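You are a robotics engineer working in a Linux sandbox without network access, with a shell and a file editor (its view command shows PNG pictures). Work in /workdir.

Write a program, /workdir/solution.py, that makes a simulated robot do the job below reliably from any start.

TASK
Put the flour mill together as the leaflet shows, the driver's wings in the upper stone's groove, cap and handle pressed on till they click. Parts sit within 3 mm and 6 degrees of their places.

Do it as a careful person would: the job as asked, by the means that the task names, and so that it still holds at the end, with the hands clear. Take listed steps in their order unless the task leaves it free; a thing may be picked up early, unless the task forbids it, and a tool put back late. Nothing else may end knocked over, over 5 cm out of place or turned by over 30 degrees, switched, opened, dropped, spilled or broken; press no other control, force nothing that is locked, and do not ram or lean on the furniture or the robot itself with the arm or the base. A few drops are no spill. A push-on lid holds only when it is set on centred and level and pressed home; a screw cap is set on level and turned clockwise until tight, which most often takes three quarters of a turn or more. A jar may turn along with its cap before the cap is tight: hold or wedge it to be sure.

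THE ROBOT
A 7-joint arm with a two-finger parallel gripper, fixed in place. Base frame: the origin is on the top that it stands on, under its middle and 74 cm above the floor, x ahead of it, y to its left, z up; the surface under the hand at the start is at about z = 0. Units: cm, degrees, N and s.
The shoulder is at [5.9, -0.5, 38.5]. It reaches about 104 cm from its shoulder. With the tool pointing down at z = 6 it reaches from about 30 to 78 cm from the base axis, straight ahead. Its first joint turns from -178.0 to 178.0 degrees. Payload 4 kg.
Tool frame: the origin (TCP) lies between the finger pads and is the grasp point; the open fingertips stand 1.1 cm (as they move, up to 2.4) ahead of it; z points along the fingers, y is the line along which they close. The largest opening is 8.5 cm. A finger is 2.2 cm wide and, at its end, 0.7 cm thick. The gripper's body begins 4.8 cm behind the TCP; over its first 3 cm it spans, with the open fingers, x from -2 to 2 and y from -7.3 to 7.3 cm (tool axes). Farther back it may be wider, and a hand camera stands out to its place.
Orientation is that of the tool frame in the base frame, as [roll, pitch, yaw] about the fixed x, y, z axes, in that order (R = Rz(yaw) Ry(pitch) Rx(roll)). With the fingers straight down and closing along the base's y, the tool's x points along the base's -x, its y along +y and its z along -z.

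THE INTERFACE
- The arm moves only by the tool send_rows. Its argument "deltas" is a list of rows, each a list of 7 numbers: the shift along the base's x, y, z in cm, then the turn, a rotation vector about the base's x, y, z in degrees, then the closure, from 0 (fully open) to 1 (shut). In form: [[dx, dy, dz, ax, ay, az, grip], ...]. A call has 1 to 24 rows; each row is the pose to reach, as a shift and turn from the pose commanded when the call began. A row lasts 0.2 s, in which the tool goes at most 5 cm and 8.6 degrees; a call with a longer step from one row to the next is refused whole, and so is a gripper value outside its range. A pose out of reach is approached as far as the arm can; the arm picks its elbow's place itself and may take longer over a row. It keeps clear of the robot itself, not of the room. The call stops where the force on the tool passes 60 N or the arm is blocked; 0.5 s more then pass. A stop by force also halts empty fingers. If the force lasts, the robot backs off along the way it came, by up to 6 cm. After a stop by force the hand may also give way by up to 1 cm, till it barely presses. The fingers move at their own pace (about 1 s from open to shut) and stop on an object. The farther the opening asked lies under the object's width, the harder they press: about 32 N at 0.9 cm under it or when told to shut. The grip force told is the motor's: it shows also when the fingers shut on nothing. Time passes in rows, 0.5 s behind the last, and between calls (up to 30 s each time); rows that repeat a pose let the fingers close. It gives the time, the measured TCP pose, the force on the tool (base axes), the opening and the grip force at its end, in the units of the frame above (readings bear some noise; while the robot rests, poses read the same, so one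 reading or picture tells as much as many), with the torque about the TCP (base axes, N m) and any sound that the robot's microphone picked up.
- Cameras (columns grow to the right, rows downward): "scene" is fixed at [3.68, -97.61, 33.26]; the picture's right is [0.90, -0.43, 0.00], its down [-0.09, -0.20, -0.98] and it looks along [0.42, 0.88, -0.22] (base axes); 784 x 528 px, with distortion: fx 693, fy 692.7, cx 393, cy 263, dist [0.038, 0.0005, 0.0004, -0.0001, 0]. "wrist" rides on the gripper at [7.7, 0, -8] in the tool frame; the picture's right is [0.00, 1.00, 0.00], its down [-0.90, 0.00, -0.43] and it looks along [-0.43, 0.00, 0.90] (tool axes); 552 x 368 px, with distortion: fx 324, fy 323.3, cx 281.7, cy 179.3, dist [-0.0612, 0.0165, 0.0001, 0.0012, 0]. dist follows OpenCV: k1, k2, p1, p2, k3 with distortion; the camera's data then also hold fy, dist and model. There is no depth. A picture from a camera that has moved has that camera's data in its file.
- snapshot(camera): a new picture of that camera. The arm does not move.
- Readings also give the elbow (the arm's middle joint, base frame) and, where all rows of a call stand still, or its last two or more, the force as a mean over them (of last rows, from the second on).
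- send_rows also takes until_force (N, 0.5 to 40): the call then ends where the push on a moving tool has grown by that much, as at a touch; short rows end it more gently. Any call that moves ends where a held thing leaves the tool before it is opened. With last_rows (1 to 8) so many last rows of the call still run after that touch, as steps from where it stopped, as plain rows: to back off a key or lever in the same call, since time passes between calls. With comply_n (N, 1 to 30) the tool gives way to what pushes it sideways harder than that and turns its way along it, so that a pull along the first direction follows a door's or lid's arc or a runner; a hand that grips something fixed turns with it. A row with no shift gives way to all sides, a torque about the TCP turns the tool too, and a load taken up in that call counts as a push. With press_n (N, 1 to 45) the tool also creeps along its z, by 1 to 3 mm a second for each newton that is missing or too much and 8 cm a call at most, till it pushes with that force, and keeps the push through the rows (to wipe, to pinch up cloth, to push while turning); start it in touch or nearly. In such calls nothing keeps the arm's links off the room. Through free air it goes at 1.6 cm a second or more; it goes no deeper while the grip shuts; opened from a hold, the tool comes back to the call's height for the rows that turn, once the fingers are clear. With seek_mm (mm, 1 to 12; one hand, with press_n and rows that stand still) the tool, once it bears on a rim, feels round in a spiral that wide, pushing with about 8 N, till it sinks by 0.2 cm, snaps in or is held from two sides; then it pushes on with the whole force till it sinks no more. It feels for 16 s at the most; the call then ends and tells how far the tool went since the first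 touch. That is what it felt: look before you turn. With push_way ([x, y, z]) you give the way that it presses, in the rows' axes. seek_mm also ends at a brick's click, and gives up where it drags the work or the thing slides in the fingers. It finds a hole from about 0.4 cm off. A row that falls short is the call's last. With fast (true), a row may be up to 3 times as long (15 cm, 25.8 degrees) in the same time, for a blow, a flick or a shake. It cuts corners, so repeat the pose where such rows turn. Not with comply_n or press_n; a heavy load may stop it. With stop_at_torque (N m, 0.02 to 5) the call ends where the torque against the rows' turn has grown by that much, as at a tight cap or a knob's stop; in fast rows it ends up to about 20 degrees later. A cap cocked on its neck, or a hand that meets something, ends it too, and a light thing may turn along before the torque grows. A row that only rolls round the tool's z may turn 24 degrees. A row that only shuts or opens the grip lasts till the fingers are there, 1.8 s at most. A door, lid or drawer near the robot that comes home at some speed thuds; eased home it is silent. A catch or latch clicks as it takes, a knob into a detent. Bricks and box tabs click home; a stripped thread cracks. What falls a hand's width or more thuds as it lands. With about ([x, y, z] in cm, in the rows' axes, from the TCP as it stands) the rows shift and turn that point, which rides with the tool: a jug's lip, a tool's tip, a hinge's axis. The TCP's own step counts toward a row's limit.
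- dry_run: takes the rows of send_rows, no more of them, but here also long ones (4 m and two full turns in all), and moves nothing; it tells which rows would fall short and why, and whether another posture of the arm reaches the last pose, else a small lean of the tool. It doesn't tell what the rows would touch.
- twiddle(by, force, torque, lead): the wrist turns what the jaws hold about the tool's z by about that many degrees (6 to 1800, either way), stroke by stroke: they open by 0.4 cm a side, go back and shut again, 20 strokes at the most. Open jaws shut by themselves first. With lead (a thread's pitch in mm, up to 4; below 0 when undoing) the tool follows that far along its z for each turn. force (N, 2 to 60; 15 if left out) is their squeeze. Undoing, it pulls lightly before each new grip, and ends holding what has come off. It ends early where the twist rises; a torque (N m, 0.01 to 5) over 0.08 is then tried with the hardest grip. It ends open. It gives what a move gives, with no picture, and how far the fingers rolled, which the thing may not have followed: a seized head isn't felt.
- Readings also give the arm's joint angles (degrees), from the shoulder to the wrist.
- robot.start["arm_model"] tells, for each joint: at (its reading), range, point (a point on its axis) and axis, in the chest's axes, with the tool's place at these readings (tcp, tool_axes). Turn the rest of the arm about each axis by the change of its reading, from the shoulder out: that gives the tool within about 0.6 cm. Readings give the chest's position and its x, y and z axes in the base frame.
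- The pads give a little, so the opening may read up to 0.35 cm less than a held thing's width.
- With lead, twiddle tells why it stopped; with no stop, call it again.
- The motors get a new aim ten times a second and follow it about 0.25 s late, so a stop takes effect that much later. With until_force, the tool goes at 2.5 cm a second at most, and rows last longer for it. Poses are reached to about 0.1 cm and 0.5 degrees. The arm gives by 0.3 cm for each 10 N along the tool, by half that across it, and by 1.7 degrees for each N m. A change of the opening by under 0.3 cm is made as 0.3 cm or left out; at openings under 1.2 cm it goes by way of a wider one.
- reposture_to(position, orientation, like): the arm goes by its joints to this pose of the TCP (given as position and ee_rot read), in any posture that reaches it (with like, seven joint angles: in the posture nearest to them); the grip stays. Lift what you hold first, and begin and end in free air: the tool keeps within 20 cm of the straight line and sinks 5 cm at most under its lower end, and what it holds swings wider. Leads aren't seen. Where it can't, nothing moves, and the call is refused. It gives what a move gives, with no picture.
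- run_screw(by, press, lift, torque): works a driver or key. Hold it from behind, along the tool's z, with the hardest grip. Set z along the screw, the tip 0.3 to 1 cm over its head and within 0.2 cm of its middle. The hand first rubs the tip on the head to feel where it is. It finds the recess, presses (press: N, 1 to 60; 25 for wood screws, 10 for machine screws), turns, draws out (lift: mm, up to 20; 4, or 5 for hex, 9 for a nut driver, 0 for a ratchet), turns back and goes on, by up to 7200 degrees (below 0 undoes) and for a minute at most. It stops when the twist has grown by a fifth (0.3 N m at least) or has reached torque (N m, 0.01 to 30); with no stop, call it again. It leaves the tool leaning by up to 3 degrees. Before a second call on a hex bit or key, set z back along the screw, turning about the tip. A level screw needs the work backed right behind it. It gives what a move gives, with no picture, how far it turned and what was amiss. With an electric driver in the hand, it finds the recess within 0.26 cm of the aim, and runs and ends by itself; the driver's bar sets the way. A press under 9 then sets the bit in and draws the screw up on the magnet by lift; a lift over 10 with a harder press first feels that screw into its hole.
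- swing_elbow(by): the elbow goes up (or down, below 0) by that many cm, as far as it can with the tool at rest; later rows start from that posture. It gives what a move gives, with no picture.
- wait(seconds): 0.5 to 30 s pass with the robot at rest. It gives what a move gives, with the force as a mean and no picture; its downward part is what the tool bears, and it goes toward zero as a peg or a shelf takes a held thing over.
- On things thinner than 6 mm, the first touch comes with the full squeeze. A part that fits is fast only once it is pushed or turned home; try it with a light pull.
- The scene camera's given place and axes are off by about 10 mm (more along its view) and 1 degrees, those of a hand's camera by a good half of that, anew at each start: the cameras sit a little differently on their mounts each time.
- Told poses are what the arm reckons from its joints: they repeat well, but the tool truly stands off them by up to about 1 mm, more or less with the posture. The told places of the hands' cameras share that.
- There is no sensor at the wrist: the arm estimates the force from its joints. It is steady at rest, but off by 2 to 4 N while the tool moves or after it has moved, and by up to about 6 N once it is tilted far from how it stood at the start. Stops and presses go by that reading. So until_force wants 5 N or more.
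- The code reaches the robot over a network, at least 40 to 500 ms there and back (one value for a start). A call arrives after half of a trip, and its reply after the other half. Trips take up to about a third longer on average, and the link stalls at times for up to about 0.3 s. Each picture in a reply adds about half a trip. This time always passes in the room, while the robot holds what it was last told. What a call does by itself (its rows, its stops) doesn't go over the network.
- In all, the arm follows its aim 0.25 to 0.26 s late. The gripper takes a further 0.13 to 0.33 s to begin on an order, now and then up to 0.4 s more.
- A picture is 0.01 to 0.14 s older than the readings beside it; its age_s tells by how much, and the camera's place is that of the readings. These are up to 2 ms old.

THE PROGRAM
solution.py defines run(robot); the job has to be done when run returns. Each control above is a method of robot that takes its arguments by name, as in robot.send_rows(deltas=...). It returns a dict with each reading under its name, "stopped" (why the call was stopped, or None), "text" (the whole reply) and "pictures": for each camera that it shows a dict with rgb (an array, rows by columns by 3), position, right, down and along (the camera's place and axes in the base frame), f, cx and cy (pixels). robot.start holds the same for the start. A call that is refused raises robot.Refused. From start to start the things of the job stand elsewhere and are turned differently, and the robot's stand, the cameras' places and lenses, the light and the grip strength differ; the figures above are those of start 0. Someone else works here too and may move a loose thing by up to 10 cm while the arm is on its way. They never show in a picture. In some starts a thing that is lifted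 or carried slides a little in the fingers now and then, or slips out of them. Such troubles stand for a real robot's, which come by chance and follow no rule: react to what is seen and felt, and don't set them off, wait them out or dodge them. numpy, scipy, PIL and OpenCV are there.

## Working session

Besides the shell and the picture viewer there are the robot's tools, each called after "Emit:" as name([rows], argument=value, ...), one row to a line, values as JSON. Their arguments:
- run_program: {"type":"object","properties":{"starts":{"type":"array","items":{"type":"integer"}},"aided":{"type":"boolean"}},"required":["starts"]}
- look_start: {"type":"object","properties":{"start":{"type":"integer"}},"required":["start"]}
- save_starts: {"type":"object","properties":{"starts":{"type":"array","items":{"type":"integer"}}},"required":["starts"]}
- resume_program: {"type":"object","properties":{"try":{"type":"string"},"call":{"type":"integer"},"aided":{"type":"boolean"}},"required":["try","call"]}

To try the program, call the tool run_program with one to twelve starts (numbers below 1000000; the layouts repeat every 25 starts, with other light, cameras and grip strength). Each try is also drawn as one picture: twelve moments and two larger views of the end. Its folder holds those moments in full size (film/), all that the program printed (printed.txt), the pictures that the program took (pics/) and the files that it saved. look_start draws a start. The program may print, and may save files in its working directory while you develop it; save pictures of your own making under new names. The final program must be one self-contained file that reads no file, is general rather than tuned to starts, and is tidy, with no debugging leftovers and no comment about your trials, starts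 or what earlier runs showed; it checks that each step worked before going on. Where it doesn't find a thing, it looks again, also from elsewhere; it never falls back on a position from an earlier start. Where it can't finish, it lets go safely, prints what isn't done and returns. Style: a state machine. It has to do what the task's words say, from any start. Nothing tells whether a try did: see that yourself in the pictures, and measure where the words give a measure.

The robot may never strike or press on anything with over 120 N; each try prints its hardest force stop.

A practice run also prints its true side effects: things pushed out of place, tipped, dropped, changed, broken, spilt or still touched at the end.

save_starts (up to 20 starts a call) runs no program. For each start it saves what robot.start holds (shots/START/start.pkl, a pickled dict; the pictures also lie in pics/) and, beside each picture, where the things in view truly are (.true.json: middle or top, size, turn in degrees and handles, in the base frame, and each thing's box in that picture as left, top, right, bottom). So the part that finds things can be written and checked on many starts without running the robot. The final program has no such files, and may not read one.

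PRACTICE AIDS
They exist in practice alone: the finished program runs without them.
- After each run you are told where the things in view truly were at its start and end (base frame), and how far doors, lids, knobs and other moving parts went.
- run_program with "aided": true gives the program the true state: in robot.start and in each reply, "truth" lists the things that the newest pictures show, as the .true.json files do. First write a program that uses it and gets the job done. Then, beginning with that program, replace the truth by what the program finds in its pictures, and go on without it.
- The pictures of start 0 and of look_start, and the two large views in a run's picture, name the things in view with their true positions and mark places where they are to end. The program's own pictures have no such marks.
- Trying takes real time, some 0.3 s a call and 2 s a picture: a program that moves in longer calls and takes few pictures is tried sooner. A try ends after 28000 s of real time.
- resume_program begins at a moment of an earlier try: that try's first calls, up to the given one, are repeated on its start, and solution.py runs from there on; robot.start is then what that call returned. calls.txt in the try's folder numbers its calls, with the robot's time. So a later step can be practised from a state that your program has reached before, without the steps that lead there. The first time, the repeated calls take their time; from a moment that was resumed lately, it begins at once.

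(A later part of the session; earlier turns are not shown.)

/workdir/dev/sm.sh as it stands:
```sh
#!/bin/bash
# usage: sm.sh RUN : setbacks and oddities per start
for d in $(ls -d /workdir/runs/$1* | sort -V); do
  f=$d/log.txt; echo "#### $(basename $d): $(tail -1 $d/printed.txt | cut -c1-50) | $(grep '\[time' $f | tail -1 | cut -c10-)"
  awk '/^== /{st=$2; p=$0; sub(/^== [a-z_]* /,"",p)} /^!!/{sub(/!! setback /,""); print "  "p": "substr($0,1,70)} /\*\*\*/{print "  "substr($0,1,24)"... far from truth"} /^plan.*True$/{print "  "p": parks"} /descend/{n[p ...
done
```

Emit:
run_program(starts=[75,76,77,80,85,88,89,90,91,92,95,99], aided=true)

```text
start 75: the program ran to its end; ended at 1880 s after 745 calls; force stops 0; side effects: none; picture: runs/048_start75/film.png
truly, at the start (base frame, cm): flour mill housing middle [51.8, -12.3, 3.5], turned 39.0 degrees; bed stone middle [39.0, -34.7, 2.1], turned 135.0 degrees; runner stone middle [29.1, -43.5, 2.1], turned 49.0 degrees; wooden hoop middle [15.0, -24.5, 3.4], turned -156.0 degrees; flour drawer middle [31.4, -20.1, 2.9], turned 120.0 degrees; spindle middle [67.5, 19.4, 8.8], turned 45.0 degrees; winged driver middle [70.4, -5.1, 2.2], turned -32.0 degrees; short spring middle [83.7, 9.4, 2.6], turned 114.0 degrees; hopper middle [60.8, 7.8, 3.3], turned 45.0 degrees; bearing bar middle [77.5, -1.9, 1.5], turned -76.0 degrees; mill crank middle [77.8, 9.9, 2.5], turned 45.0 degrees; crank handle middle [87.8, 3.3, 2.1], turned -103.0 degrees; spindle cap middle [74.8, 14.7, 2.0], turned 37.0 degrees; flour mill leaflet middle [34.4, 11.0, 13.3], turned 45.0 degrees; hopper board middle [71.1, 7.4, 1.9], turned 45.0 degrees
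truly, at the end (base frame, cm): flour mill housing middle [51.8, -12.3, 3.5], turned 39.0 degrees; wooden hoop middle [51.1, -11.3, 8.9], turned 103.0 degrees; flour drawer middle [55.2, -16.6, 2.7], turned 39.0 degrees; spindle middle [51.1, -11.3, 11.8], turned 38.0 degrees; short spring middle [51.1, -11.3, 13.8], turned 14.0 degrees; hopper middle [51.0, -11.3, 13.3], turned -112.0 degrees; bearing bar middle [51.1, -11.2, 15.8], turned 39.0 degrees; mill crank middle [54.2, -8.7, 18.1], turned 38.0 degrees; crank handle middle [57.5, -6.1, 19.8], turned 58.0 degrees; millstone board middle [31.3, -33.0, 0.5], turned 43.0 degrees; flour mill leaflet middle [34.4, 11.0, 13.3], turned 45.0 degrees; hopper board middle [71.1, 7.4, 1.9], turned 45.0 degrees
The mill is put together.

start 76: the program ran to its end; ended at 1995 s after 831 calls; force stops 0; side effects: none; picture: runs/048_start76/film.png
truly, at the start (base frame, cm): flour mill housing middle [50.2, -11.1, 3.5], turned 40.0 degrees; bed stone middle [44.4, -33.4, 2.1], turned 41.0 degrees; runner stone middle [35.0, -48.3, 2.1], turned -171.0 degrees; wooden hoop middle [16.4, -26.4, 3.5], turned 159.0 degrees; flour drawer middle [33.2, -20.6, 2.9], turned -39.0 degrees; spindle middle [67.5, 19.4, 8.8], turned 45.0 degrees; winged driver middle [77.4, -2.4, 2.2], turned 153.0 degrees; short spring middle [76.0, 14.1, 2.6], turned -51.0 degrees; hopper middle [60.8, 7.8, 3.3], turned 45.0 degrees; bearing bar middle [71.5, -8.1, 1.5], turned 164.0 degrees; mill crank middle [89.9, 1.2, 1.0], turned 45.0 degrees; crank handle middle [81.0, 3.2, 3.3], turned 45.0 degrees; spindle cap middle [73.2, 9.8, 2.0], turned -178.0 degrees; millstone board middle [33.6, -31.6, 0.5], turned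 41.0 degrees
truly, at the end (base frame, cm): flour mill housing middle [50.2, -11.1, 3.5], turned 40.0 degrees; wooden hoop middle [49.4, -10.2, 8.9], turned 136.0 degrees; flour drawer middle [53.7, -15.3, 2.7], turned 40.0 degrees; short spring middle [49.4, -10.1, 13.8], turned -19.0 degrees; hopper middle [49.3, -10.1, 13.3], turned 9.0 degrees; bearing bar middle [49.4, -10.2, 15.8], turned -139.0 degrees; mill crank middle [52.3, -7.6, 18.1], turned 41.0 degrees; crank handle middle [55.5, -4.9, 19.8], turned 107.0 degrees; spindle cap middle [49.3, -10.2, 19.3], turned 163.0 degrees; millstone board middle [33.6, -31.6, 0.5], turned 41.0 degrees; hopper board middle [71.1, 7.4, 1.9], turned 45.0 degrees; flour mill leaflet middle [37.3, 15.4, 13.3], turned 41.0 degrees
The mill is put together.

start 77: the program ran to its end; ended at 2309 s after 870 calls; force stops 0; side effects: none; picture: runs/048_start77/film.png
truly, at the start (base frame, cm): flour mill housing middle [53.6, -11.7, 3.5], turned 49.0 degrees; bed stone middle [48.0, -32.6, 2.1], turned -168.0 degrees; runner stone middle [29.7, -42.8, 2.1], turned -53.0 degrees; wooden hoop middle [16.5, -22.4, 3.4], turned -32.0 degrees; flour drawer middle [36.0, -20.3, 2.9], turned 37.0 degrees; spindle middle [67.5, 19.4, 8.8], turned 45.0 degrees; winged driver middle [67.5, -0.4, 2.2], turned 45.0 degrees; short spring middle [78.1, 6.0, 2.6], turned 117.0 degrees; hopper middle [60.8, 7.8, 3.3], turned 45.0 degrees; bearing bar middle [73.8, -4.0, 1.9], turned 45.0 degrees; mill crank middle [81.1, 11.6, 2.5], turned 147.0 degrees; crank handle middle [71.2, 10.2, 2.2], turned 46.0 degrees; spindle cap middle [87.5, 4.8, 2.0], turned 24.0 degrees; flour mill leaflet middle [34.0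, 11.5, 13.3], turned 43.0 degrees; hopper board middle [71.1, 7.4, 1.9], turned 45.0 degrees
truly, at the end (base frame, cm): flour mill housing middle [53.6, -11.7, 3.5], turned 49.0 degrees; wooden hoop middle [52.7, -10.9, 8.9], turned -114.0 degrees; flour drawer middle [57.7, -15.4, 2.7], turned 49.0 degrees; short spring middle [52.7, -11.0, 13.8], turned 96.0 degrees; hopper middle [52.7, -10.9, 13.3], turned -9.0 degrees; bearing bar middle [52.7, -11.1, 15.8], turned 49.0 degrees; mill crank middle [55.2, -7.9, 18.1], turned 48.0 degrees; crank handle middle [58.0, -4.8, 19.8], turned 107.0 degrees; spindle cap middle [52.6, -11.0, 19.3], turned -43.0 degrees; millstone board middle [33.9, -29.9, 0.5], turned 37.0 degrees; hopper board middle [71.1, 7.4, 1.9], turned 45.0 degrees; flour mill leaflet middle [34.0, 11.5, 13.3], turned 43.0 degrees
The mill is put together.

start 80: the program ran to its end; ended at 1704 s after 720 calls; force stops 0; side effects: none; picture: runs/048_start80/film.png
truly, at the start (base frame, cm): flour mill housing middle [53.0, 10.9, 3.5], turned 137.0 degrees; bed stone middle [76.9, 6.9, 2.1], turned -51.0 degrees; runner stone middle [90.3, -4.1, 2.1], turned 45.0 degrees; wooden hoop middle [72.1, -19.6, 3.7], turned -131.0 degrees; flour drawer middle [63.7, -7.5, 2.9], turned -51.0 degrees; spindle middle [23.0, 25.1, 8.8], turned 135.0 degrees; winged driver middle [42.8, 25.1, 2.2], turned 135.0 degrees; short spring middle [25.6, 34.5, 2.6], turned -125.0 degrees; hopper middle [34.6, 18.4, 3.3], turned 135.0 degrees; bearing bar middle [46.5, 31.3, 1.9], turned 135.0 degrees; mill crank middle [32.5, 35.4, 2.5], turned 135.0 degrees; crank handle middle [43.7, 40.4, 2.2], turned -178.0 degrees; spindle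 cap middle [34.4, 41.7, 2.0], turned -129.0 degrees; hopper board middle [35.0, 28.6, 1.9], turned 135.0 degrees
truly, at the end (base frame, cm): flour mill housing middle [53.0, 10.9, 3.5], turned 137.0 degrees; wooden hoop middle [52.2, 10.0, 8.9], turned -55.0 degrees; flour drawer middle [56.8, 14.9, 2.7], turned 137.0 degrees; short spring middle [52.3, 10.0, 13.8], turned -98.0 degrees; hopper middle [52.1, 9.9, 13.3], turned -73.0 degrees; bearing bar middle [52.2, 9.9, 15.8], turned 137.0 degrees; mill crank middle [49.3, 12.7, 18.1], turned 137.0 degrees; crank handle middle [46.2, 15.5, 19.8], turned 118.0 degrees; spindle cap middle [52.2, 9.9, 19.3], turned 174.0 degrees; hopper board middle [35.0, 28.6, 1.9], turned 135.0 degrees; millstone board middle [72.9, -6.7, 0.5], turned 136.0 degrees; flour mill leaflet middle [36.4, -11.3, 13.3], turned 137.0 degrees
The mill is put together.

start 85: the program ran to its end; ended at 2020 s after 782 calls; force stops 0; side effects: none; picture: runs/048_start85/film.png
truly, at the start (base frame, cm): flour mill housing middle [52.0, -9.3, 3.5], turned 44.0 degrees; bed stone middle [46.3, -30.9, 2.1], turned -158.0 degrees; runner stone middle [35.1, -49.0, 2.0], turned 76.0 degrees; wooden hoop middle [21.2, -28.0, 3.7], turned 22.0 degrees; flour drawer middle [37.1, -22.0, 2.9], turned 106.0 degrees; spindle middle [67.5, 19.4, 8.8], turned 45.0 degrees; winged driver middle [66.3, -3.0, 2.2], turned -129.0 degrees; short spring middle [85.6, 4.7, 2.6], turned -161.0 degrees; hopper middle [60.8, 7.8, 3.3], turned 45.0 degrees; bearing bar middle [73.8, -4.0, 1.9], turned 45.0 degrees; mill crank middle [77.8, 9.9, 2.5], turned 45.0 degrees; crank handle middle [82.2, 8.0, 2.2], turned -65.0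 degrees; spindle cap middle [77.8, 15.4, 2.0], turned 30.0 degrees; millstone board middle [34.2, -29.9, 0.5], turned 39.0 degrees; flour mill leaflet middle [34.9, 11.2, 13.3], turned 47.0 degrees; hopper board middle [71.1, 7.4, 1.9], turned 45.0 degrees
truly, at the end (base frame, cm): flour mill housing middle [52.0, -9.3, 3.5], turned 44.0 degrees; wooden hoop middle [51.2, -8.5, 8.9], turned 22.0 degrees; flour drawer middle [55.8, -13.3, 2.7], turned 44.0 degrees; spindle middle [51.2, -8.4, 11.8], turned 42.0 degrees; short spring middle [51.2, -8.4, 13.8], turned -177.0 degrees; hopper middle [51.2, -8.4, 13.3], turned 150.0 degrees; bearing bar middle [51.2, -8.4, 15.8], turned -136.0 degrees; mill crank middle [54.1, -5.7, 18.1], turned 42.0 degrees; crank handle middle [57.2, -2.9, 19.8], turned -87.0 degrees; spindle cap middle [51.1, -8.4, 19.3], turned -147.0 degrees; millstone board middle [34.2, -29.9, 0.5], turned 39.0 degrees; hopper board middle [71.1, 7.4, 1.9], turned 45.0 degrees; flour mill leaflet middle [34.9, 11.2, 13.3], turned 47.0 degrees
The mill is put together.

start 88: the program ran to its end; ended at 2026 s after 806 calls; force stops 0; side effects: none; picture: runs/048_start88/film.png
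truly, at the start (base frame, cm): flour mill housing middle [54.6, -6.0, 3.5], turned 47.0 degrees; bed stone middle [46.2, -20.9, 2.1], turned 35.0 degrees; runner stone middle [31.2, -41.6, 2.1], turned 151.0 degrees; wooden hoop middle [20.3, -18.4, 3.7], turned -179.0 degrees; flour drawer middle [35.5, -13.4, 2.9], turned 39.0 degrees; spindle middle [67.5, 26.5, 8.8], turned 45.0 degrees; winged driver middle [65.5, 3.6, 2.2], turned -118.0 degrees; short spring middle [71.1, 20.2, 2.6], turned 45.0 degrees; hopper middle [60.8, 14.8, 3.3], turned 45.0 degrees; bearing bar middle [73.8, 3.0, 1.9], turned 45.0 degrees; mill crank middle [75.6, 16.0, 2.5], turned 50.0 degrees; crank handle middle [86.5, 14.5, 2.2], turned -70.0 degrees; spindle cap middle [82.2, 16.5, 2.0], turned 44.0 degrees; flour mill leaflet middle [31.3, 15.7, 13.3], turned 46.0 degrees; hopper board middle [71.1, 14.5, 1.9], turned 45.0 degrees; millstone board middle [33.5, -23.0, 0.5], turned 39.0 degrees
truly, at the end (base frame, cm): flour mill housing middle [54.6, -6.0, 3.5], turned 47.0 degrees; wooden hoop middle [53.7, -5.1, 8.9], turned 79.0 degrees; flour drawer middle [58.6, -9.8, 2.7], turned 47.0 degrees; spindle middle [53.6, -5.2, 11.8], turned 46.0 degrees; short spring middle [53.7, -5.1, 13.8], turned 109.0 degrees; hopper middle [53.8, -5.1, 13.3], turned -148.0 degrees; bearing bar middle [53.8, -5.2, 15.8], turned 47.0 degrees; mill crank middle [56.3, -2.3, 18.1], turned 46.0 degrees; crank handle middle [59.2, 0.7, 19.8], turned -57.0 degrees; spindle cap middle [53.5, -5.1, 19.3], turned 95.0 degrees; millstone board middle [33.5, -23.0, 0.5], turned 39.0 degrees; hopper board middle [71.1, 14.5, 1.9], turned 45.0 degrees
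The mill is put together.

start 89: the program ran to its end; ended at 2694 s after 1102 calls; force stops 0; side effects: none; picture: runs/048_start89/film.png
truly, at the start (base frame, cm): flour mill housing middle [55.6, 6.3, 3.5], turned 137.0 degrees; bed stone middle [77.8, -6.5, 2.1], turned 34.0 degrees; runner stone middle [91.2, -14.0, 2.1], turned -18.0 degrees; wooden hoop middle [74.6, -32.1, 3.3], turned -137.0 degrees; flour drawer middle [60.9, -14.7, 2.9], turned -141.0 degrees; spindle middle [26.5, 21.6, 8.8], turned 135.0 degrees; winged driver middle [46.3, 21.6, 2.2], turned 135.0 degrees; short spring middle [29.1, 29.8, 2.6], turned 8.0 degrees; hopper middle [38.2, 14.9, 3.3], turned 135.0 degrees; bearing bar middle [50.0, 27.8, 1.9], turned 135.0 degrees; mill crank middle [35.6, 33.5, 2.5], turned -63.0 degrees; crank handle middle [45.8, 43.0, 1.2], turned 14.0 degrees; spindle cap middle [49.4, 38.3, 1.0], turned -107.0 degrees; flour mill leaflet middle [37.0, -13.3, 13.3], turned 134.0 degrees; millstone board middle [75.1, -12.5, 0.5], turned 137.0 degrees
truly, at the end (base frame, cm): flour mill housing middle [55.6, 6.3, 3.5], turned 137.0 degrees; wooden hoop middle [54.9, 5.3, 8.9], turned 96.0 degrees; flour drawer middle [59.3, 10.4, 2.7], turned 137.0 degrees; spindle middle [54.8, 5.3, 11.8], turned 135.0 degrees; short spring middle [54.9, 5.3, 13.8], turned 122.0 degrees; hopper middle [54.9, 5.3, 13.3], turned -43.0 degrees; bearing bar middle [54.8, 5.4, 15.8], turned -43.0 degrees; mill crank middle [51.9, 8.0, 18.1], turned 137.0 degrees; crank handle middle [48.9, 10.9, 19.8], turned 37.0 degrees; spindle cap middle [54.9, 5.3, 19.3], turned 92.0 degrees; hopper board middle [38.5, 25.1, 1.9], turned 135.0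 degrees; millstone board middle [75.1, -12.5, 0.5], turned 137.0 degrees; flour mill leaflet middle [37.0, -13.3, 13.3], turned 134.0 degrees
The mill is put together.

start 90: the program ran to its end; ended at 2403 s after 912 calls; force stops 0; side effects: none; picture: runs/048_start90/film.png
truly, at the start (base frame, cm): flour mill housing middle [51.4, -11.3, 3.5], turned 48.0 degrees; bed stone middle [49.4, -33.1, 2.1], turned -61.0 degrees; runner stone middle [34.9, -50.4, 1.9], turned -77.0 degrees; wooden hoop middle [21.0, -26.2, 3.7], turned -171.0 degrees; flour drawer middle [35.6, -20.6, 2.9], turned 45.0 degrees; spindle middle [67.5, 19.4, 8.8], turned 45.0 degrees; winged driver middle [70.1, 0.2, 2.2], turned -166.0 degrees; short spring middle [71.1, 13.1, 2.6], turned 45.0 degrees; hopper middle [60.8, 7.8, 3.3], turned 45.0 degrees; bearing bar middle [75.9, -8.0, 1.9], turned -124.0 degrees; mill crank middle [77.8, 9.9, 2.5], turned 45.0 degrees; crank handle middle [85.3, -2.2, 1.2], turned -74.0 degrees; spindle cap middle [90.0, 3.1, 1.1], turned -134.0 degrees; millstone board middle [34.7, -30.3, 0.5], turned 45.0 degrees
truly, at the end (base frame, cm): flour mill housing middle [51.4, -11.3, 3.5], turned 48.0 degrees; wooden hoop middle [50.5, -10.5, 8.9], turned -142.0 degrees; flour drawer middle [55.5, -15.0, 2.7], turned 48.0 degrees; spindle middle [50.5, -10.6, 11.8], turned -43.0 degrees; short spring middle [50.5, -10.6, 13.8], turned -21.0 degrees; hopper middle [50.5, -10.4, 13.3], turned 93.0 degrees; bearing bar middle [50.4, -10.5, 15.8], turned 49.0 degrees; mill crank middle [53.1, -7.6, 18.1], turned 49.0 degrees; crank handle middle [55.9, -4.5, 19.8], turned 114.0 degrees; spindle cap middle [50.5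, -10.7, 19.3], turned 67.0 degrees; hopper board middle [71.1, 7.4, 1.9], turned 45.0 degrees; millstone board middle [34.7, -30.3, 0.5], turned 45.0 degrees; flour mill leaflet middle [36.5, 11.8, 13.3], turned 45.0 degrees
The mill is put together.

start 91: the program ran to its end; ended at 2512 s after 1068 calls; force stops 0; side effects: none; picture: runs/048_start91/film.png
truly, at the start (base frame, cm): flour mill housing middle [55.0, -14.0, 3.5], turned 42.0 degrees; bed stone middle [43.4, -39.1, 2.1], turned 140.0 degrees; runner stone middle [29.9, -42.2, 2.1], turned -52.0 degrees; wooden hoop middle [14.0, -27.6, 3.5], turned 40.0 degrees; flour drawer middle [29.7, -19.4, 2.9], turned 15.0 degrees; spindle middle [67.5, 19.4, 8.8], turned 45.0 degrees; winged driver middle [69.4, 1.9, 2.2], turned -173.0 degrees; short spring middle [76.2, 16.5, 2.6], turned -96.0 degrees; hopper middle [60.8, 7.8, 3.3], turned 45.0 degrees; bearing bar middle [78.3, -3.8, 1.4], turned -49.0 degrees; mill crank middle [77.8, 9.9, 2.5], turned 45.0 degrees; crank handle middle [79.1, 1.7, 2.2], turned -92.0 degrees; spindle cap middle [87.3, 4.0, 2.0], turned -135.0 degrees; flour mill leaflet middle [34.2, 12.3, 13.3], turned 40.0 degrees; hopper board middle [71.1, 7.4, 1.9], turned 45.0 degrees
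truly, at the end (base frame, cm): flour mill housing middle [55.1, -14.0, 3.5], turned 42.0 degrees; bed stone middle [54.3, -13.2, 7.3], turned 6.0 degrees; runner stone middle [54.4, -13.2, 9.5], turned 39.0 degrees; wooden hoop middle [54.3, -13.1, 8.9], turned 7.0 degrees; flour drawer middle [29.7, -19.4, 2.9], turned 15.0 degrees; spindle middle [54.2, -13.3, 11.8], turned -53.0 degrees; short spring middle [54.2, -13.2, 13.8], turned 121.0 degrees; hopper middle [54.4, -13.1, 13.3], turned 58.0 degrees; bearing bar middle [54.4, -13.3, 15.8], turned -138.0 degrees; mill crank middle [57.5, -11.1, 18.1], turned 35.0 degrees; crank handle middle [79.1, 1.7, 2.2], turned -92.0 degrees; spindle cap middle [54.4, -13.9, 19.9], turned 57.0 degrees; flour mill leaflet middle [34.2, 12.3, 13.3], turned 40.0 degrees; hopper board middle [71.1, 7.4, 1.9], turned 45.0 degrees; millstone board middle [31.0, -32.7, 0.5], turned 43.0 degrees
Not done: cap, handle, drawer (cap: it has been tried too often).

start 92: the program ran to its end; ended at 2349 s after 975 calls; force stops 0; side effects: none; picture: runs/048_start92/film.png
truly, at the start (base frame, cm): flour mill housing middle [53.8, 2.9, 3.5], turned 135.0 degrees; bed stone middle [71.2, -3.6, 2.1], turned -20.0 degrees; runner stone middle [87.5, -15.5, 2.1], turned 138.0 degrees; wooden hoop middle [68.2, -31.5, 3.6], turned -179.0 degrees; flour drawer middle [61.2, -17.0, 2.9], turned -29.0 degrees; spindle middle [23.0, 18.0, 8.8], turned 135.0 degrees; winged driver middle [43.6, 19.3, 2.2], turned 164.0 degrees; short spring middle [38.7, 31.8, 2.6], turned 164.0 degrees; hopper middle [34.7, 7.6, 3.3], turned -128.0 degrees; bearing bar middle [46.5, 24.3, 1.9], turned 135.0 degrees;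 mill crank middle [30.7, 27.3, 2.5], turned 126.0 degrees; crank handle middle [45.6, 31.4, 2.2], turned 33.0 degrees; spindle cap middle [42.5, 40.3, 1.0], turned -75.0 degrees; hopper board middle [35.0, 21.6, 1.9], turned 135.0 degrees; flour mill leaflet middle [32.6, -16.8, 13.3], turned 135.0 degrees
truly, at the end (base frame, cm): flour mill housing middle [53.8, 2.9, 3.5], turned 135.0 degrees; wooden hoop middle [53.0, 2.0, 8.9], turned -117.0 degrees; flour drawer middle [57.6, 6.8, 2.7], turned 135.0 degrees; spindle middle [52.9, 2.0, 11.8], turned 134.0 degrees; short spring middle [53.0, 2.0, 13.8], turned -106.0 degrees; hopper middle [52.9, 1.9, 13.3], turned 28.0 degrees; bearing bar middle [53.0, 1.9, 15.8], turned 135.0 degrees; mill crank middle [50.0, 4.9, 18.1], turned 134.0 degrees; crank handle middle [47.1, 7.9, 19.8], turned 91.0 degrees; spindle cap middle [52.9, 2.0, 19.3], turned -146.0 degrees; hopper board middle [35.0, 21.6, 1.9], turned 135.0 degrees; millstone board middle [72.3, -15.0, 0.5], turned 134.0 degrees; flour mill leaflet middle [32.6, -16.8, 13.3], turned 135.0 degrees
The mill is put together.

start 95: the program ran to its end; ended at 2215 s after 851 calls; force stops 0; side effects: none; picture: runs/048_start95/film.png
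truly, at the start (base frame, cm): flour mill housing middle [46.0, 9.6, 3.5], turned 147.0 degrees; bed stone middle [67.1, 5.5, 2.1], turned 48.0 degrees; runner stone middle [83.7, -8.1, 2.1], turned 161.0 degrees; wooden hoop middle [65.8, -20.7, 3.7], turned 68.0 degrees; flour drawer middle [60.2, -5.7, 2.9], turned 171.0 degrees; spindle middle [15.9, 25.1, 8.8], turned 135.0 degrees; winged driver middle [35.7, 25.1, 2.2], turned 135.0 degrees; short spring middle [22.3, 28.6, 2.6], turned 135.0 degrees; hopper middle [27.6, 18.4, 3.3], turned 135.0 degrees; bearing bar middle [47.6, 28.3, 1.4], turned -28.0 degrees; mill crank middle [27.8, 39.3, 2.5], turned 136.0 degrees; crank handle middle [37.4, 38.0, 2.2], turned 85.0 degrees; spindle cap middle [24.5, 31.3, 2.0], turned -45.0 degrees; hopper board middle [27.9, 28.6, 1.9], turned 135.0 degrees; flour mill leaflet middle [32.3, -15.7, 13.3], turned 134.0 degrees; millstone board middle [65.4, -8.8, 0.5], turned 135.0 degrees
truly, at the end (base frame, cm): flour mill housing middle [46.0, 9.6, 3.5], turned 147.0 degrees; wooden hoop middle [45.5, 8.5, 8.9], turned -97.0 degrees; flour drawer middle [48.9, 14.3, 2.7], turned 147.0 degrees; spindle middle [45.4, 8.6, 11.8], turned 145.0 degrees; short spring middle [45.5, 8.6, 13.8], turned -52.0 degrees; hopper middle [45.4, 8.6, 13.3], turned -124.0 degrees; bearing bar middle [45.3, 8.5, 15.8], turned -31.0 degrees; mill crank middle [42.1, 10.8, 18.1], turned 148.0 degrees; crank handle middle [38.5, 13.0, 19.8], turned 78.0 degrees; spindle cap middle [45.5, 8.6, 19.3], turned 154.0 degrees; hopper board middle [27.9, 28.6, 1.9], turned 135.0 degrees; millstone board middle [65.4, -8.8, 0.5], turned 135.0 degrees; flour mill leaflet middle [32.3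, -15.7, 13.3], turned 134.0 degrees
The mill is put together.

start 99: the program ran to its end; ended at 2247 s after 863 calls; force stops 0; side effects: none; picture: runs/048_start99/film.png
truly, at the start (base frame, cm): flour mill housing middle [40.0, 39.7, 3.5], turned -180.0 degrees; bed stone middle [60.0, 49.4, 2.1], turned -174.0 degrees; runner stone middle [81.8, 48.1, 2.0], turned 23.0 degrees; wooden hoop middle [77.0, 33.3, 3.7], turned -87.0 degrees; flour drawer middle [60.5, 35.0, 2.9], turned 44.0 degrees; spindle middle [9.3, 29.2, 8.8], turned 180.0 degrees; winged driver middle [17.8, 42.3, 2.2], turned 159.0 degrees; short spring middle [11.2, 38.3, 2.6], turned 61.0 degrees; hopper middle [22.3, 32.7, 3.3], turned 180.0 degrees; bearing bar middle [26.9, 53.9, 1.4], turned -143.0 degrees; mill crank middle [5.8, 40.3, 2.5], turned 98.0 degrees; crank handle middle [5.0, 56.3, 1.7], turned 47.0 degrees; spindle cap middle [11.9, 48.4, 2.0], turned -137.0 degrees; flour mill leaflet middle [50.1, 10.6, 13.3], turned 172.0 degrees
truly, at the end (base frame, cm): flour mill housing middle [40.0, 39.7, 3.5], turned -180.0 degrees; runner stone middle [40.0, 38.6, 9.5], turned 180.0 degrees; wooden hoop middle [40.0, 38.6, 8.9], turned -68.0 degrees; flour drawer middle [39.9, 45.2, 2.7], turned -180.0 degrees; spindle middle [40.1, 38.5, 11.8], turned 0.0 degrees; winged driver middle [40.1, 38.5, 11.0], turned 0.0 degrees; short spring middle [40.1, 38.5, 13.8], turned -52.0 degrees; hopper middle [40.0, 38.5, 13.3], turned 76.0 degrees; bearing bar middle [40.0, 38.5, 15.8], turned 0.0 degrees; mill crank middle [36.0, 38.4, 18.1], turned -179.0 degrees; crank handle middle [31.9, 38.4, 19.8], turned -33.0 degrees; spindle cap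 middle [40.1, 38.5, 19.3], turned 35.0 degrees; millstone board middle [67.8, 41.7, 0.5], turned -174.0 degrees; flour mill leaflet middle [50.1, 10.6, 13.3], turned 172.0 degrees; hopper board middle [15.3, 40.2, 1.9], turned 180.0 degrees
The mill is put together.
```

```bash
cd /workdir; dev/sm.sh 048 2>&1 | cut -c1-220; grep -l leant runs/048*/log.txt; python dev/t63.py '048*' | cut -c1-200; python dev/t54.py 048 | cut -c1-200
```

```text
#### 048_start75: The mill is put together. | 22:59:25 cpu 377 sim 1852 send_rows 1620 wait 127 snapshot 106 swing_elbow 16
#### 048_start76: The mill is put together. | 23:00:27 cpu 429 sim 1970 send_rows 1621 wait 125 snapshot 103 swing_elbow 26
  bed stone: pick it did not come up with the fingers
  bar: pick it did not come up with the fingers
  crank: parks
#### 048_start77: The mill is put together. | 23:07:47 cpu 441 sim 2282 send_rows 1996 wait 167 snapshot 143 swing_elbow 44
  hoop: pick it has moved
  measure hoop 0.19 at [ 1... far from truth
  held 0.25 [ 0.   -0.    ... far from truth
  nudge bar
  nudge handle
#### 048_start80: The mill is put together. | 22:55:54 cpu 375 sim 1681 send_rows 1427 wait 116 snapshot 95 swing_elbow 29
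#### 048_start85: The mill is put together. | 23:00:32 cpu 443 sim 1991 send_rows 1641 wait 136 snapshot 116 swing_elbow 24
  hopper: pick it has moved
  measure hopper 0.18 at [... far from truth
#### 048_start88: The mill is put together. | 23:02:35 cpu 422 sim 2002 send_rows 1723 swing_elbow 29 wait 142 snapshot 114 reposture_to 1
  handle: parks
  handle: !! untangle [8.9, 37.2, 14.2, 80.0, -9.7, 63.9, -81.0]
  nudge handle
#### 048_start89: The mill is put together. | 23:37:52 cpu 396 sim 2671 send_rows 4049 swing_elbow 68 wait 153 snapshot 103
  nudge bar
  pecks driver:52
#### 048_start90: The mill is put together. | 23:07:42 cpu 478 sim 2377 send_rows 1884 wait 185 snapshot 150 swing_elbow 50
  cap: parks
  handle: parks
  nudge handle
  nudge bar
  nudge handle
#### 048_start91: Not done: cap, handle, drawer (cap: it has been tr | 23:21:55 cpu 393 sim 2509 send_rows 2993 wait 154 snapshot 119 swing_elbow 41 reposture_to 13
  driver: pick it did not come up with the fingers
  check 0.16 [0.43 0.46] a... far from truth
  cap: !! untangle [-13.2, 33.7, 4.0, 89.2, -2.2, 57.2, 103.2]
  cap: !! untangle [0.3, 35.0, 25.9, 89.9, -17.0, 59.2, -34.7]
  cap: !! untangle [-25.8, 35.1, -16.1, 88.5, 10.9, 58.1, 16.9]
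  cap: !! untangle [-4.1, 34.2, 18.7, 89.7, -12.3, 58.3, -38.7]
  cap: !! untangle [-26.4, 35.3, -17.2, 88.5, 11.7, 58.3, 16.2]
  cap: !! untangle [-3.7, 34.4, 19.1, 89.6, -12.3, 58.3, -38.6]
  cap: !! untangle [-25.6, 35.1, -15.8, 88.5, 10.7, 58.1, 17.2]
  cap: !! untangle [-4.7, 34.2, 17.8, 89.5, -11.8, 58.3, -39.0]
  cap: !! untangle [-25.1, 35.0, -15.5, 88.4, 10.8, 58.3, 16.9]
  cap: !! untangle [-4.1, 34.3, 18.7, 89.7, -12.5, 58.0, -38.6]
  cap: !! untangle [-25.3, 34.8, -15.5, 88.8, 10.6, 57.8, 17.2]
  cap: !! untangle [-3.8, 34.3, 19.2, 89.7, -12.7, 58.1, -38.4]
#### 048_start92: The mill is put together. | 23:20:38 cpu 438 sim 2326 send_rows 2809 swing_elbow 35 wait 150 snapshot 107
  seek cap 0.68 at [42.64 ... far from truth
  nudge runner stone
  measure cap 0.73 at [42.... far from truth
  cap: carry stopped on the way: stopped in row 1: the held thing left the to
  nudge handle
  pecks driver:27 runner stone:8
#### 048_start95: The mill is put together. | 23:05:50 cpu 401 sim 2187 send_rows 2013 wait 152 snapshot 125 swing_elbow 34
  nudge bar
  nudge handle
#### 048_start99: The mill is put together. | 23:07:51 cpu 543 sim 2223 send_rows 1859 wait 153 snapshot 123 swing_elbow 44
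      2   handle: parks
  nudge handle
  pecks handle:3
048_start75 elbow-wall min 52.9 at 642 (nominal 53.4) | nominal min 53.4 wrist-wall 24.9 forearm-leaflet 22.3 | drift p50 3.7 max 13.4 swings 14 fkerr 1.5
048_start76 elbow-wall min 50.6 at 576 (nominal 55.2) | nominal min 52.5 wrist-wall 23.1 forearm-leaflet 22.6 | drift p50 3.8 max 13.4 swings 23 fkerr 1.5
048_start77 elbow-wall min 46.5 at 710 (nominal 49.7) | nominal min 49.6 wrist-wall 21.9 forearm-leaflet 16.6 | drift p50 2.9 max 13.5 swings 30 fkerr 1.7
048_start80 elbow-wall min 16.0 at 542 (nominal 27.1) | nominal min 25.0 wrist-wall 17.4 forearm-leaflet 14.1 | drift p50 3.3 max 42.1 swings 27 fkerr 1.7
048_start85 elbow-wall min 45.0 at 676 (nominal 46.8) | nominal min 46.4 wrist-wall 18.6 forearm-leaflet 13.4 | drift p50 3.9 max 13.6 swings 20 fkerr 1.5
048_start88 elbow-wall min 51.9 at 180 (nominal 51.9) | nominal min 51.9 wrist-wall 21.4 forearm-leaflet 18.0 | drift p50 3.6 max 21.2 swings 25 fkerr 1.8
048_start89 elbow-wall min 14.8 at 924 (nominal 22.6) | nominal min 19.9 wrist-wall 14.6 forearm-leaflet 20.8 | drift p50 3.6 max 20.7 swings 58 fkerr 1.6
048_start90 elbow-wall min 47.3 at 738 (nominal 49.5) | nominal min 49.5 wrist-wall 22.6 forearm-leaflet 14.8 | drift p50 3.9 max 13.8 swings 37 fkerr 1.6
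048_start91 elbow-wall min 50.5 at 321 (nominal 51.2) | nominal min 49.7 wrist-wall 23.0 forearm-leaflet 22.9 | drift p50 3.8 max 13.4 swings 31 fkerr 1.6
048_start92 elbow-wall min 16.1 at 447 (nominal 29.0) | nominal min 21.0 wrist-wall 19.3 forearm-leaflet 23.0 | drift p50 3.1 max 14.1 swings 33 fkerr 1.5
048_start95 elbow-wall min 23.2 at 566 (nominal 35.4) | nominal min 31.1 wrist-wall 26.6 forearm-leaflet 22.3 | drift p50 3.6 max 14.1 swings 27 fkerr 1.5
048_start99 elbow-wall min 18.6 at 683 (nominal 30.8) | nominal min 23.8 wrist-wall 32.3 forearm-leaflet 13.2 | drift p50 4.3 max 42.1 swings 37 fkerr 1.6
after swing [1.2 6.1 7.7 8.4 8.5]
[ 8.5 12.4] ('048_start91', '672', 'by=2.84', '7,39,26,121,-23,42,-47')
[ 8.5 13. ] ('048_start77', '751', 'by=3.03', '-16,32,30,125,-32,30,-98')
[ 8.5 11.4] ('048_start90', '340', 'by=2.44', '-38,28,33,132,-32,28,-39')
[ 8.4 11.7] ('048_start80', '404', 'by=2.61', '52,30,31,128,-32,30,-84')
[ 8.4 11.2] ('048_start76', '355', 'by=2.33', '-28,31,30,130,0,26,-29')
[ 8.3 10.8] ('048_start99', '35', 'by=2.22', '70,25,37,116,-35,33,-65')
[ 8.2 11.2] ('048_start95', '607', 'by=2.45', '75,41,24,122,-39,24,-96')
[ 8.2 12.6] ('048_start90', '342', 'by=2.82', '-37,26,34,136,-35,26,-94')
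048_start75 The mill |bed 0.09 |run 0.09 +0 |sp 0.09 -1 |dr 0.09 -1 |spr 0.09 |hoop 0.09 |hop 0.03 |bar 0.16 +0
048_start76 The mill |bed 0.06 |run 0.06 +1 |sp 0.11 +1 |dr 0.06 +1 |spr 0.04 |hoop 0.06 |hop 0.11 |bar 0.06 +1
048_start77 The mill |bed 0.06 |run 0.13 +0 |sp 0.06 -1 |dr 0.05 +0 |spr 0.13 |hoop 0.05 |hop 0.05 |bar 0.22 +0
048_start80 The mill |bed 0.05 |run 0.05 +0 |sp 0.05 +0 |dr 0.10 +0 |spr 0.15 |hoop 0.05 |hop 0.10 |bar 0.10 +0
048_start85 The mill |bed 0.07 |run 0.12 +0 |sp 0.07 -2 |dr 0.07 +0 |spr 0.07 |hoop 0.12 |hop 0.07 |bar 0.07 +0
048_start88 The mill |bed 0.05 |run 0.05 +1 |sp 0.10 -1 |dr 0.05 +1 |spr 0.05 |hoop 0.05 |hop 0.12 |bar 0.13 +0
048_start89 The mill |bed 0.05 |run 0.24 -3 |sp 0.10 -2 |dr 0.10 -2 |spr 0.17 |hoop 0.17 |hop 0.17 |bar 0.05 +0
048_start90 The mill |bed 0.08 |run 0.05 +0 |sp 0.14 -1 |dr 0.05 -1 |spr 0.14 |hoop 0.05 |hop 0.07 |bar 0.08 +1
048_start91 it has b |bed 0.13 |run 0.19 -3 |sp 0.24 -5 |dr 0.14 -3 |spr 0.14 |hoop 0.05 |hop 0.14 |bar 0.27 +0
048_start92 The mill |bed 0.02 |run 0.09 +0 |sp 0.02 -1 |dr 0.02 -1 |spr 0.09 |hoop 0.09 |hop 0.12 |bar 0.14 +0
048_start95 The mill |bed 0.06 |run 0.10 +0 |sp 0.09 -2 |dr 0.10 -1 |spr 0.19 |hoop 0.19 |hop 0.09 |bar 0.06 +2
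048_start99 The mill |bed 0.05 |run 0.15 +0 |sp 0.11 +0 |dr 0.11 +0 |spr 0.11 |hoop 0.15 |hop 0.05 |bar 0.05 +0
```

```bash
cd /workdir; n=$(grep -n '^== locate crank' runs/048_start91/log.txt | tail -1 | cut -d: -f1); sed -n "$n,\$p" runs/048_start91/log.txt | grep -v -E '^  \[time|^go|wait seconds|swing_elbow' | cut -c1-200 | grep -v -E '^  \[[0-9]+\]  [0-9]+x' | head -90
```

```text
== locate crank
  [592] snap
  [597] snap
  [601] snap
measure cap 0.75 at [87.24  4.02  2.09] yaw -0.2 tilt 0.0 ERR [-0.06  0.02  0.09] y0.0 t0
== plan cap
plan 2.0 [-0.6   0.    3.05] 0.37 [  2.96  80.76   4.14  -6.23 -19.01 -18.15] 4.18 0.52 [-15.65  49.62  21.28  13.6  -14.68  42.89] 4.18 False
== pick cap
  [605] snap
before pick [0.65] [ 0.04  0.04 -0.01 -0.    0.02 -0.01]
gripped 2.16 2.18 [-0.08 -0.    0.03]
== carry cap
== align cap
  [615] snap
held 0.4 [-0.03  0.02  0.01  0.05  0.07  0.01] at [ 53.95 -13.52  23.94] yaw 25.3 tilt 0.3 ERR [-0.05 -0.02  0.04] y0.0 t0
  [618] snap
held 0.46 [-0.01  0.01  0.01 -0.11 -0.18 -0.01] at [ 53.9  -13.48  21.91] yaw 25.3 tilt 0.4 ERR [-0.1   0.02  0.01] y0.0 t0
guide [0.07] [-0.03 -0.01  0.    0.05 -0.1  -0.01] at [ 54.04 -13.34  11.82] yaw 40.5 tilt 1.4 ERR [-0.36 -0.24  0.02] y-1.5 t0
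== insert cap
  descend False 1.34 [0. 0. 0. 0. 0. 0.] [-0.6  0.6 -0.1] 0
  [622] snap
held 0.39 [-0.   -0.    0.   -0.11 -0.13 -0.02] at [ 53.96 -13.53  20.57] yaw 25.8 tilt 0.1 ERR [-0.04  0.07  0.07] y0.0 t0
  descend False 1.35 [-0.09  0.08 -0.    0.    0.    0.5 ] [-0.4  0.7  0.3] 0
  descend False 1.26 [ 0.01 -0.17  0.   -0.   -0.   -1.  ] [ 0.9  1.  -0.1] 0
  descend False 1.24 [ 0.13  0.16 -0.    0.    0.    0.  ] [-1.  -1.2 -0.7] 0
  descend False 0.66 [-0.24 -0.04 -0.    0.    0.    2.  ] [ 0.   0.1 -1.1] 0
== release cap
== click cap
  touch -0.74 [ 0.5 -1.3  2.6] 0
== check cap
  [645] snap
  [648] snap
  [651] snap
mill [0.39] at [ 55.16 -14.02   3.53] yaw 42.3 tilt 0.0 ERR [ 0.16 -0.02  0.03] y0.3 t0
check 0.16 [0.43 0.46] at [ 54.42 -13.5   19.69] yaw 25.7 tilt 0.4 ERR [18.62 -7.5  18.59] y0.0 t-90 ***
  [654] snap
  [658] snap
  [663] snap
seek cap 0.68 at [35.69 -6.09  0.96] yaw 14.9 tilt 86.9 ERR [-0.11 -0.09 -0.14] y0.0 t-3
  [666] snap
  [677] snap
  [681] snap
measure cap 0.73 at [35.8  -5.98  1.16] yaw 15.8 tilt 89.3 ERR [-0.    0.02  0.06] y0.0 t-1
== plan cap
plan 3.2 [1.93 0.   2.1 ] 1.58 [-13.28  30.75   3.1   19.27   5.05 -60.04] 4.18 5.19 [-17.3   50.5   20.34  67.73  17.63 104.61] 4.18 False
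== pick cap
  [685] snap
before pick [0.69] [ 0.03  0.02 -0.01 -0.   -0.    0.07]
gripped 2.21 2.18 [-0.09  0.08  0.03]
== carry cap
== align cap
  [698] snap
held 0.56 [ 0.01  0.1   0.09  0.12 -0.22 -0.01] at [ 53.97 -13.32  24.07] yaw -94.6 tilt 0.4 ERR [-0.03 -0.02 -0.03] y0.0 t-2
  [701] snap
held 0.63 [-0.01  0.01 -0.02  0.31 -0.16 -0.02] at [ 53.88 -13.46  21.95] yaw -94.1 tilt 0.3 ERR [-0.02 -0.06  0.05] y0.0 t-1
guide [0.09] [-0.04  0.03  0.   -0.1  -0.13 -0.15] at [ 54.01 -13.3   11.82] yaw 40.5 tilt 1.4 ERR [-0.39 -0.3   0.02] y-0.5 t-1
== insert cap
  descend False 1.23 [0. 0. 0. 0. 0. 0.] [0.6 1.7 0.4] 0
  [705] snap
held 0.51 [-0.    0.01  0.01 -0.04 -0.11 -0.01] at [ 53.93 -13.39  20.5 ] yaw -94.6 tilt 0.2 ERR [-0.07  0.01  0.  ] y0.0 t-1
  descend False 1.22 [-0.09  0.08 -0.    0.    0.    0.5 ] [-0.2  1.6 -1.2] 0
  descend False 1.16 [ 0.01 -0.17  0.   -0.   -0.   -1.  ] [-1.   1.7 -1.6] 0
  descend False 1.19 [ 0.13  0.16 -0.    0.    0.    0.  ] [-0.1  2.3 -1.1] 0
  descend False 1.16 [-0.24 -0.04 -0.    0.    0.    2.  ] [ 0.2  1.2 -0.9] 0
  descend False 1.11 [ 0.23 -0.14  0.   -0.   -0.   -2.5 ] [-0.3  1.9 -1.4] 0
  descend False 1.18 [-0.08  0.28 -0.    0.    0.    0.  ] [ 0.   2.1 -0.5] 0
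  descend False 0.82 [-0.15 -0.28  0.    0.    0.    3.5 ] [ 1.4  1.3 -0.3] 0
  descend False 0.44 [ 0.16  0.06  0.   -0.   -0.   -4.  ] [-0.6  1.6 -0.3] 0
== release cap
== click cap
  touch 0.75 [1.3 0.5 0.8] 0
  press 9 0.77 [ 0.3 -0.5  8.5] 0
  press 13 0.75 [ 0.1 -0.5 13. ] 0
  press 17 0.71 [-0.5  0.1 15.9] 0
  press 21 0.69 [-1.   0.1 22. ] 0
  press 26 0.71 [-0.6  0.2 26.5] 0
  press 31 0.69 [-1.4 -0.4 31.4] 0
  press 38 0.68 [-2.4 -0.1 38. ] 0
  press 45 0.68 [-3.1  0.1 44.6] 0
== check cap
!! untangle [-13.2, 33.7, 4.0, 89.2, -2.2, 57.2, 103.2]
  [748] reposture_to position=[54.11,-13.61,37.0] orientation=[147.51,6.12,83.71] like=[-15.8,9.21,0.0,113.65,-0.0,24.14,101.3] p=[54.17,-13.65,36.99] F=[0.4,-1.4,-0.3] w=8.51 q=[-14,9,2,113,-2,24,103
  [751] snap
  [754] snap
  [758] snap
mill [0.35] at [ 55.13 -13.98   3.53] yaw 42.1 tilt 0.0 ERR [0.13 0.02 0.03] y0.1 t0
check 0.57 [0.45 0.67] at [ 54.15 -13.47  19.88] yaw -94.1 tilt 0.9 ERR [ 0.05  0.03 -0.02] y0.0 t-30
== click cap
  touch 0.76 [ 0.6 -0.2  0.8] 0
  press 9 0.74 [ 0.1 -0.7  8.6] 0
```

```bash
cd /workdir; n=$(grep -n '^== locate spindle' runs/048_start89/log.txt | tail -1 | cut -d: -f1); sed -n "$n,\$p" runs/048_start89/log.txt | grep -v -E '^  \[time|^go|wait seconds|swing_elbow' | cut -c1-170 | grep -v -E '^  \[[0-9]+\]  [0-9]+x' | head -110
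```

```text
== locate spindle
  [223] snap
  [227] snap
  [233] snap
measure driver 0.66 at [46.27 21.53  2.26] yaw 134.9 tilt 0.0 ERR [-0.03 -0.07  0.06] y-0.1 t0
== plan driver
plan 2.0 [0.6  0.   3.74] 0.25 [ 28.85  45.5    4.79 -19.22  -5.54 106.1 ] 3.66 1.95 [  6.74  48.64  13.57 -15.2  -12.99 130.49] 4.36 False
== pick driver
  [237] snap
before pick [0.57] [-0.    0.04  0.    0.02  0.02  0.03]
gripped 2.31 2.36 [-0.03 -0.02  0.03]
== carry driver
== align driver
  [245] snap
held 0.53 [-0.04 -0.02  0.01  0.32  0.39  0.19] at [54.77  5.33 24.15] yaw 142.0 tilt 0.7 ERR [-0.03 -0.07  0.05] y-0.0 t1
  [248] snap
held 0.61 [-0.02  0.01  0.01  0.39  0.07  0.18] at [54.72  5.31 22.13] yaw 142.1 tilt 0.8 ERR [0.02 0.01 0.03] y0.1 t1
guide [0.37] [ 0.01  0.02  0.   -0.08  0.06  0.04] at [54.78  5.34 11.79] yaw 52.0 tilt 0.2 ERR [-0.02 -0.06 -0.01] y-2.0 t0
== insert driver
  descend False 0.86 [0. 0. 0. 0. 0. 0.] [ 1.  -0.7  1. ] 0
  [255] snap
held 0.33 [-0.02 -0.01  0.    0.01  0.7  -1.07] at [54.72  5.33 11.89] yaw 138.0 tilt 0.4 ERR [ 0.02 -0.07  0.09] y-1.0 t0
  descend False 0.86 [0. 0. 0. 0. 0. 0.] [ 2.1 -0.9  0.8] 0
  descend False 0.84 [ 0.01 -0.08 -0.   -0.   -0.   -1.  ] [ 1.8 -0.1  0.2] 0
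  descend False 0.83 [0. 0. 0. 0. 0. 0.] [ 1.  -0.8  1.2] 0
  descend False 0.84 [-0.12 -0.02 -0.    0.    0.    2.  ] [ 1.1 -0.1  1.6] 0
  descend False 0.83 [0. 0. 0. 0. 0. 0.] [ 1.6 -1.   1.1] 0
  descend False 0.82 [-0.04  0.14  0.    0.    0.    0.  ] [ 1.9 -1.1  1.8] 0
  descend False 0.82 [0. 0. 0. 0. 0. 0.] [1.9 0.5 0.9] 0
  descend False 0.84 [ 0.16  0.06  0.   -0.   -0.   -4.  ] [1.3 0.8 0.9] 0
  [285] snap
held 0.3 [0.01 0.   0.03 0.33 0.25 0.36] at [54.84  5.45 11.89] yaw 135.5 tilt 0.7 ERR [-0.06 -0.05  0.09] y-0.5 t1
  descend False 0.83 [0. 0. 0. 0. 0. 0.] [ 1.7 -0.5  0.7] 0
  descend False 0.85 [ 0.08 -0.17 -0.    0.    0.    5.  ] [ 1.9 -0.6  1. ] 0
  descend False 0.83 [0. 0. 0. 0. 0. 0.] [1.1 1.  1.4] 0
  descend False 0.82 [-0.18 -0.1  -0.    0.    0.    0.  ] [ 4.6  0.3 -0.7] 0
  descend False 0.84 [0. 0. 0. 0. 0. 0.] [1.  0.2 0.6] 0
  descend False 0.82 [-0.13  0.18  0.   -0.   -0.   -5.  ] [ 0.9 -2.7  1.2] 0
  descend False 0.81 [0. 0. 0. 0. 0. 0.] [ 1.3 -0.6  0.1] 0
  descend False 0.81 [0.18 0.15 0.   0.   0.   5.  ] [ 1.4 -1.8 -0.3] 0
  [315] snap
held 0.29 [ 0.02  0.    0.03  0.35  0.4  -5.09] at [54.88  5.51 11.87] yaw 139.2 tilt 0.6 ERR [-0.02  0.01  0.07] y-5.8 t1
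  descend False 0.8 [0. 0. 0. 0. 0. 0.] [ 1.2 -0.3  2.3] 0
  descend False 0.82 [ 0.18 -0.18 -0.    0.    0.    0.  ] [2.4 0.  0.3] 0
  descend False 0.81 [0. 0. 0. 0. 0. 0.] [ 1.9 -1.1  0.7] 0
  descend False 0.81 [-0.17 -0.21 -0.   -0.   -0.   -5.  ] [ 3.5 -0.1  0.1] 0
  descend False 0.79 [0. 0. 0. 0. 0. 0.] [ 0.3 -0.6  0.7] 0
  descend False 0.83 [-0.23  0.16  0.    0.    0.    5.  ] [ 3.  -0.8  0.5] 0
  descend False 0.79 [0. 0. 0. 0. 0. 0.] [ 1.4 -0.6  0.8] 0
  descend False 0.8 [0. 0. 0. 0. 0. 0.] [ 1.5 -0.1  1.8] 0
== release driver
== check driver
  [349] snap
  [352] snap
  [357] snap
mill [0.46] at [55.61  6.25  3.53] yaw 137.2 tilt 0.0 ERR [ 0.01 -0.05  0.03] y0.2 t0
spindle [ -0.02  -0.08   3.97  -1.22   0.74 -84.52] at [54.66  5.45 11.79] yaw 52.7 tilt 1.3 ERR [-0.04  0.05 -0.01] y-1.3 t0
check 0.38 [0.51 0.8 ] at [54.62  5.4  11.82] yaw 144.1 tilt 0.3 ERR [ 0.02 -0.    0.02] y0.1 t0
== plan driver
plan 3.2 [-1.02  0.    3.87] 0.57 [  5.54  49.7   14.48  19.87  22.76 -41.46] 4.36 1.02 [  5.34  49.72  13.7   22.35  20.01 -48.13] 4.36 False
== pick driver
  [362] snap
before pick [0.31] [-0.01 -0.    0.   -0.   -0.02  0.16]
gripped 2.31 2.36 [-0.    0.07  0.02]
== carry driver
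== align driver
  [369] snap
held 0.54 [ 0.03  0.02  0.05 -0.18 -0.25  0.16] at [54.49  5.53 24.19] yaw 143.0 tilt 0.5 ERR [-0.11 -0.07  0.09] y0.0 t1
  [372] snap
held 0.62 [ 0.03 -0.01  0.02 -0.34 -0.06 -0.07] at [54.49  5.55 22.12] yaw 142.5 tilt 0.2 ERR [-0.01 -0.05  0.12] y0.5 t0
guide [0.38] [-0.01 -0.04 -0.    0.11 -0.04 -0.11] at [54.66  5.43 11.79] yaw 52.6 tilt 1.3 ERR [-0.14  0.13 -0.01] y-1.4 t1
== insert driver
  descend False 0.85 [0. 0. 0. 0. 0. 0.] [0.3 1.2 1. ] 0
  [378] snap
held 0.34 [-0.    0.   -0.01 -0.46 -0.26  0.02] at [54.66  5.38 11.9 ] yaw 139.3 tilt 0.4 ERR [-0.04 -0.02  0.1 ] y0.3 t0
  descend False 0.85 [0. 0. 0. 0. 0. 0.] [-1.2  0.2 -0.3] 0
  descend False 0.85 [ 0.01 -0.08 -0.   -0.   -0.   -1.  ] [-0.2 -0.1 -0.8] 0
  descend False 0.83 [0. 0. 0. 0. 0. 0.] [-0.3 -0.1  0.8] 0
  descend False 0.82 [-0.12 -0.02 -0.    0.    0.    2.  ] [ 0.2  1.5 -0.3] 0
  descend False 0.8 [0. 0. 0. 0. 0. 0.] [-0.7  0.8  0.2] 0
  descend False 0.82 [-0.04  0.14  0.    0.    0.    0.  ] [ 0.1  0.6 -0.2] 0
  descend False 0.78 [0. 0. 0. 0. 0. 0.] [-1.6 -0.2 -0.3] 0
  descend False 0.79 [ 0.16  0.06  0.   -0.   -0.   -4.  ] [-2.8  0.2 -0.1] 0
  [408] snap
held 0.34 [ 0.    0.01  0.05 -0.35 -0.23 -0.55] at [54.89  5.39 11.87] yaw 134.4 tilt 0.3 ERR [-0.01 -0.01  0.07] y-0.6 t0
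  descend False 0.83 [0. 0. 0. 0. 0. 0.] [-0.8  1.7  1.7] 0
  descend False 0.82 [ 0.08 -0.17 -0.    0.    0.    5.  ] [0.  1.  0.5] 0
  descend False 0.83 [0. 0. 0. 0. 0. 0.] [-0.3  0.4  1.7] 0
  descend False 0.81 [-0.18 -0.1  -0.    0.    0.    0.  ] [-0.6  1.3  0.3] 0
  descend False 0.82 [0. 0. 0. 0. 0. 0.] [-0.9 -0.2  0.9] 0
  descend False 0.81 [-0.13  0.18  0.   -0.   -0.   -5.  ] [0.1 0.2 0.8] 0
  descend False 0.8 [0. 0. 0. 0. 0. 0.] [-2.   1.5  1.4] 0
  descend False 0.8 [0.18 0.15 0.   0.   0.   5.  ] [-1.9  0.3  1.2] 0
  [438] snap
held 0.35 [ 0.   -0.    0.04 -0.23 -0.02  0.39] at [54.92  5.45 11.89] yaw 144.3 tilt 0.5 ERR [-0.08 -0.05  0.09] y0.3 t0
  descend False 0.83 [0. 0. 0. 0. 0. 0.] [ 0.   0.4 -0.7] 0
  descend False 0.83 [ 0.18 -0.18 -0.    0.    0.    0.  ] [-0.7  1.2  0.3] 0
  descend False 0.81 [0. 0. 0. 0. 0. 0.] [ 0.1  0.3 -0.5] 0
  descend False 0.79 [-0.17 -0.21 -0.   -0.   -0.   -5.  ] [-0.1  1.5  0.7] 0
  descend False 0.73 [0. 0. 0. 0. 0. 0.] [-0.5  0.4  1.5] 0
  descend False 0.78 [-0.23  0.16  0.    0.    0.    5.  ] [0.9 0.7 0.1] 0
  descend False 0.71 [0. 0. 0. 0. 0. 0.] [-0.3  0.7 -0.4] 0
  descend False 0.71 [0. 0. 0. 0. 0. 0.] [-1.4  1.7 -1.1] 0
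== release driver
== check driver
  [472] snap
  [475] snap
  [479] snap
mill [0.5] at [55.61  6.27  3.53] yaw 137.2 tilt 0.0 ERR [ 0.01 -0.03  0.03] y0.2 t0
spindle [ -0.02  -0.07   3.97   0.22   0.12 -84.96] at [54.85  5.39 11.79] yaw 52.2 tilt 0.2 ERR [ 0.05 -0.01 -0.01] y3.2 t-1
```

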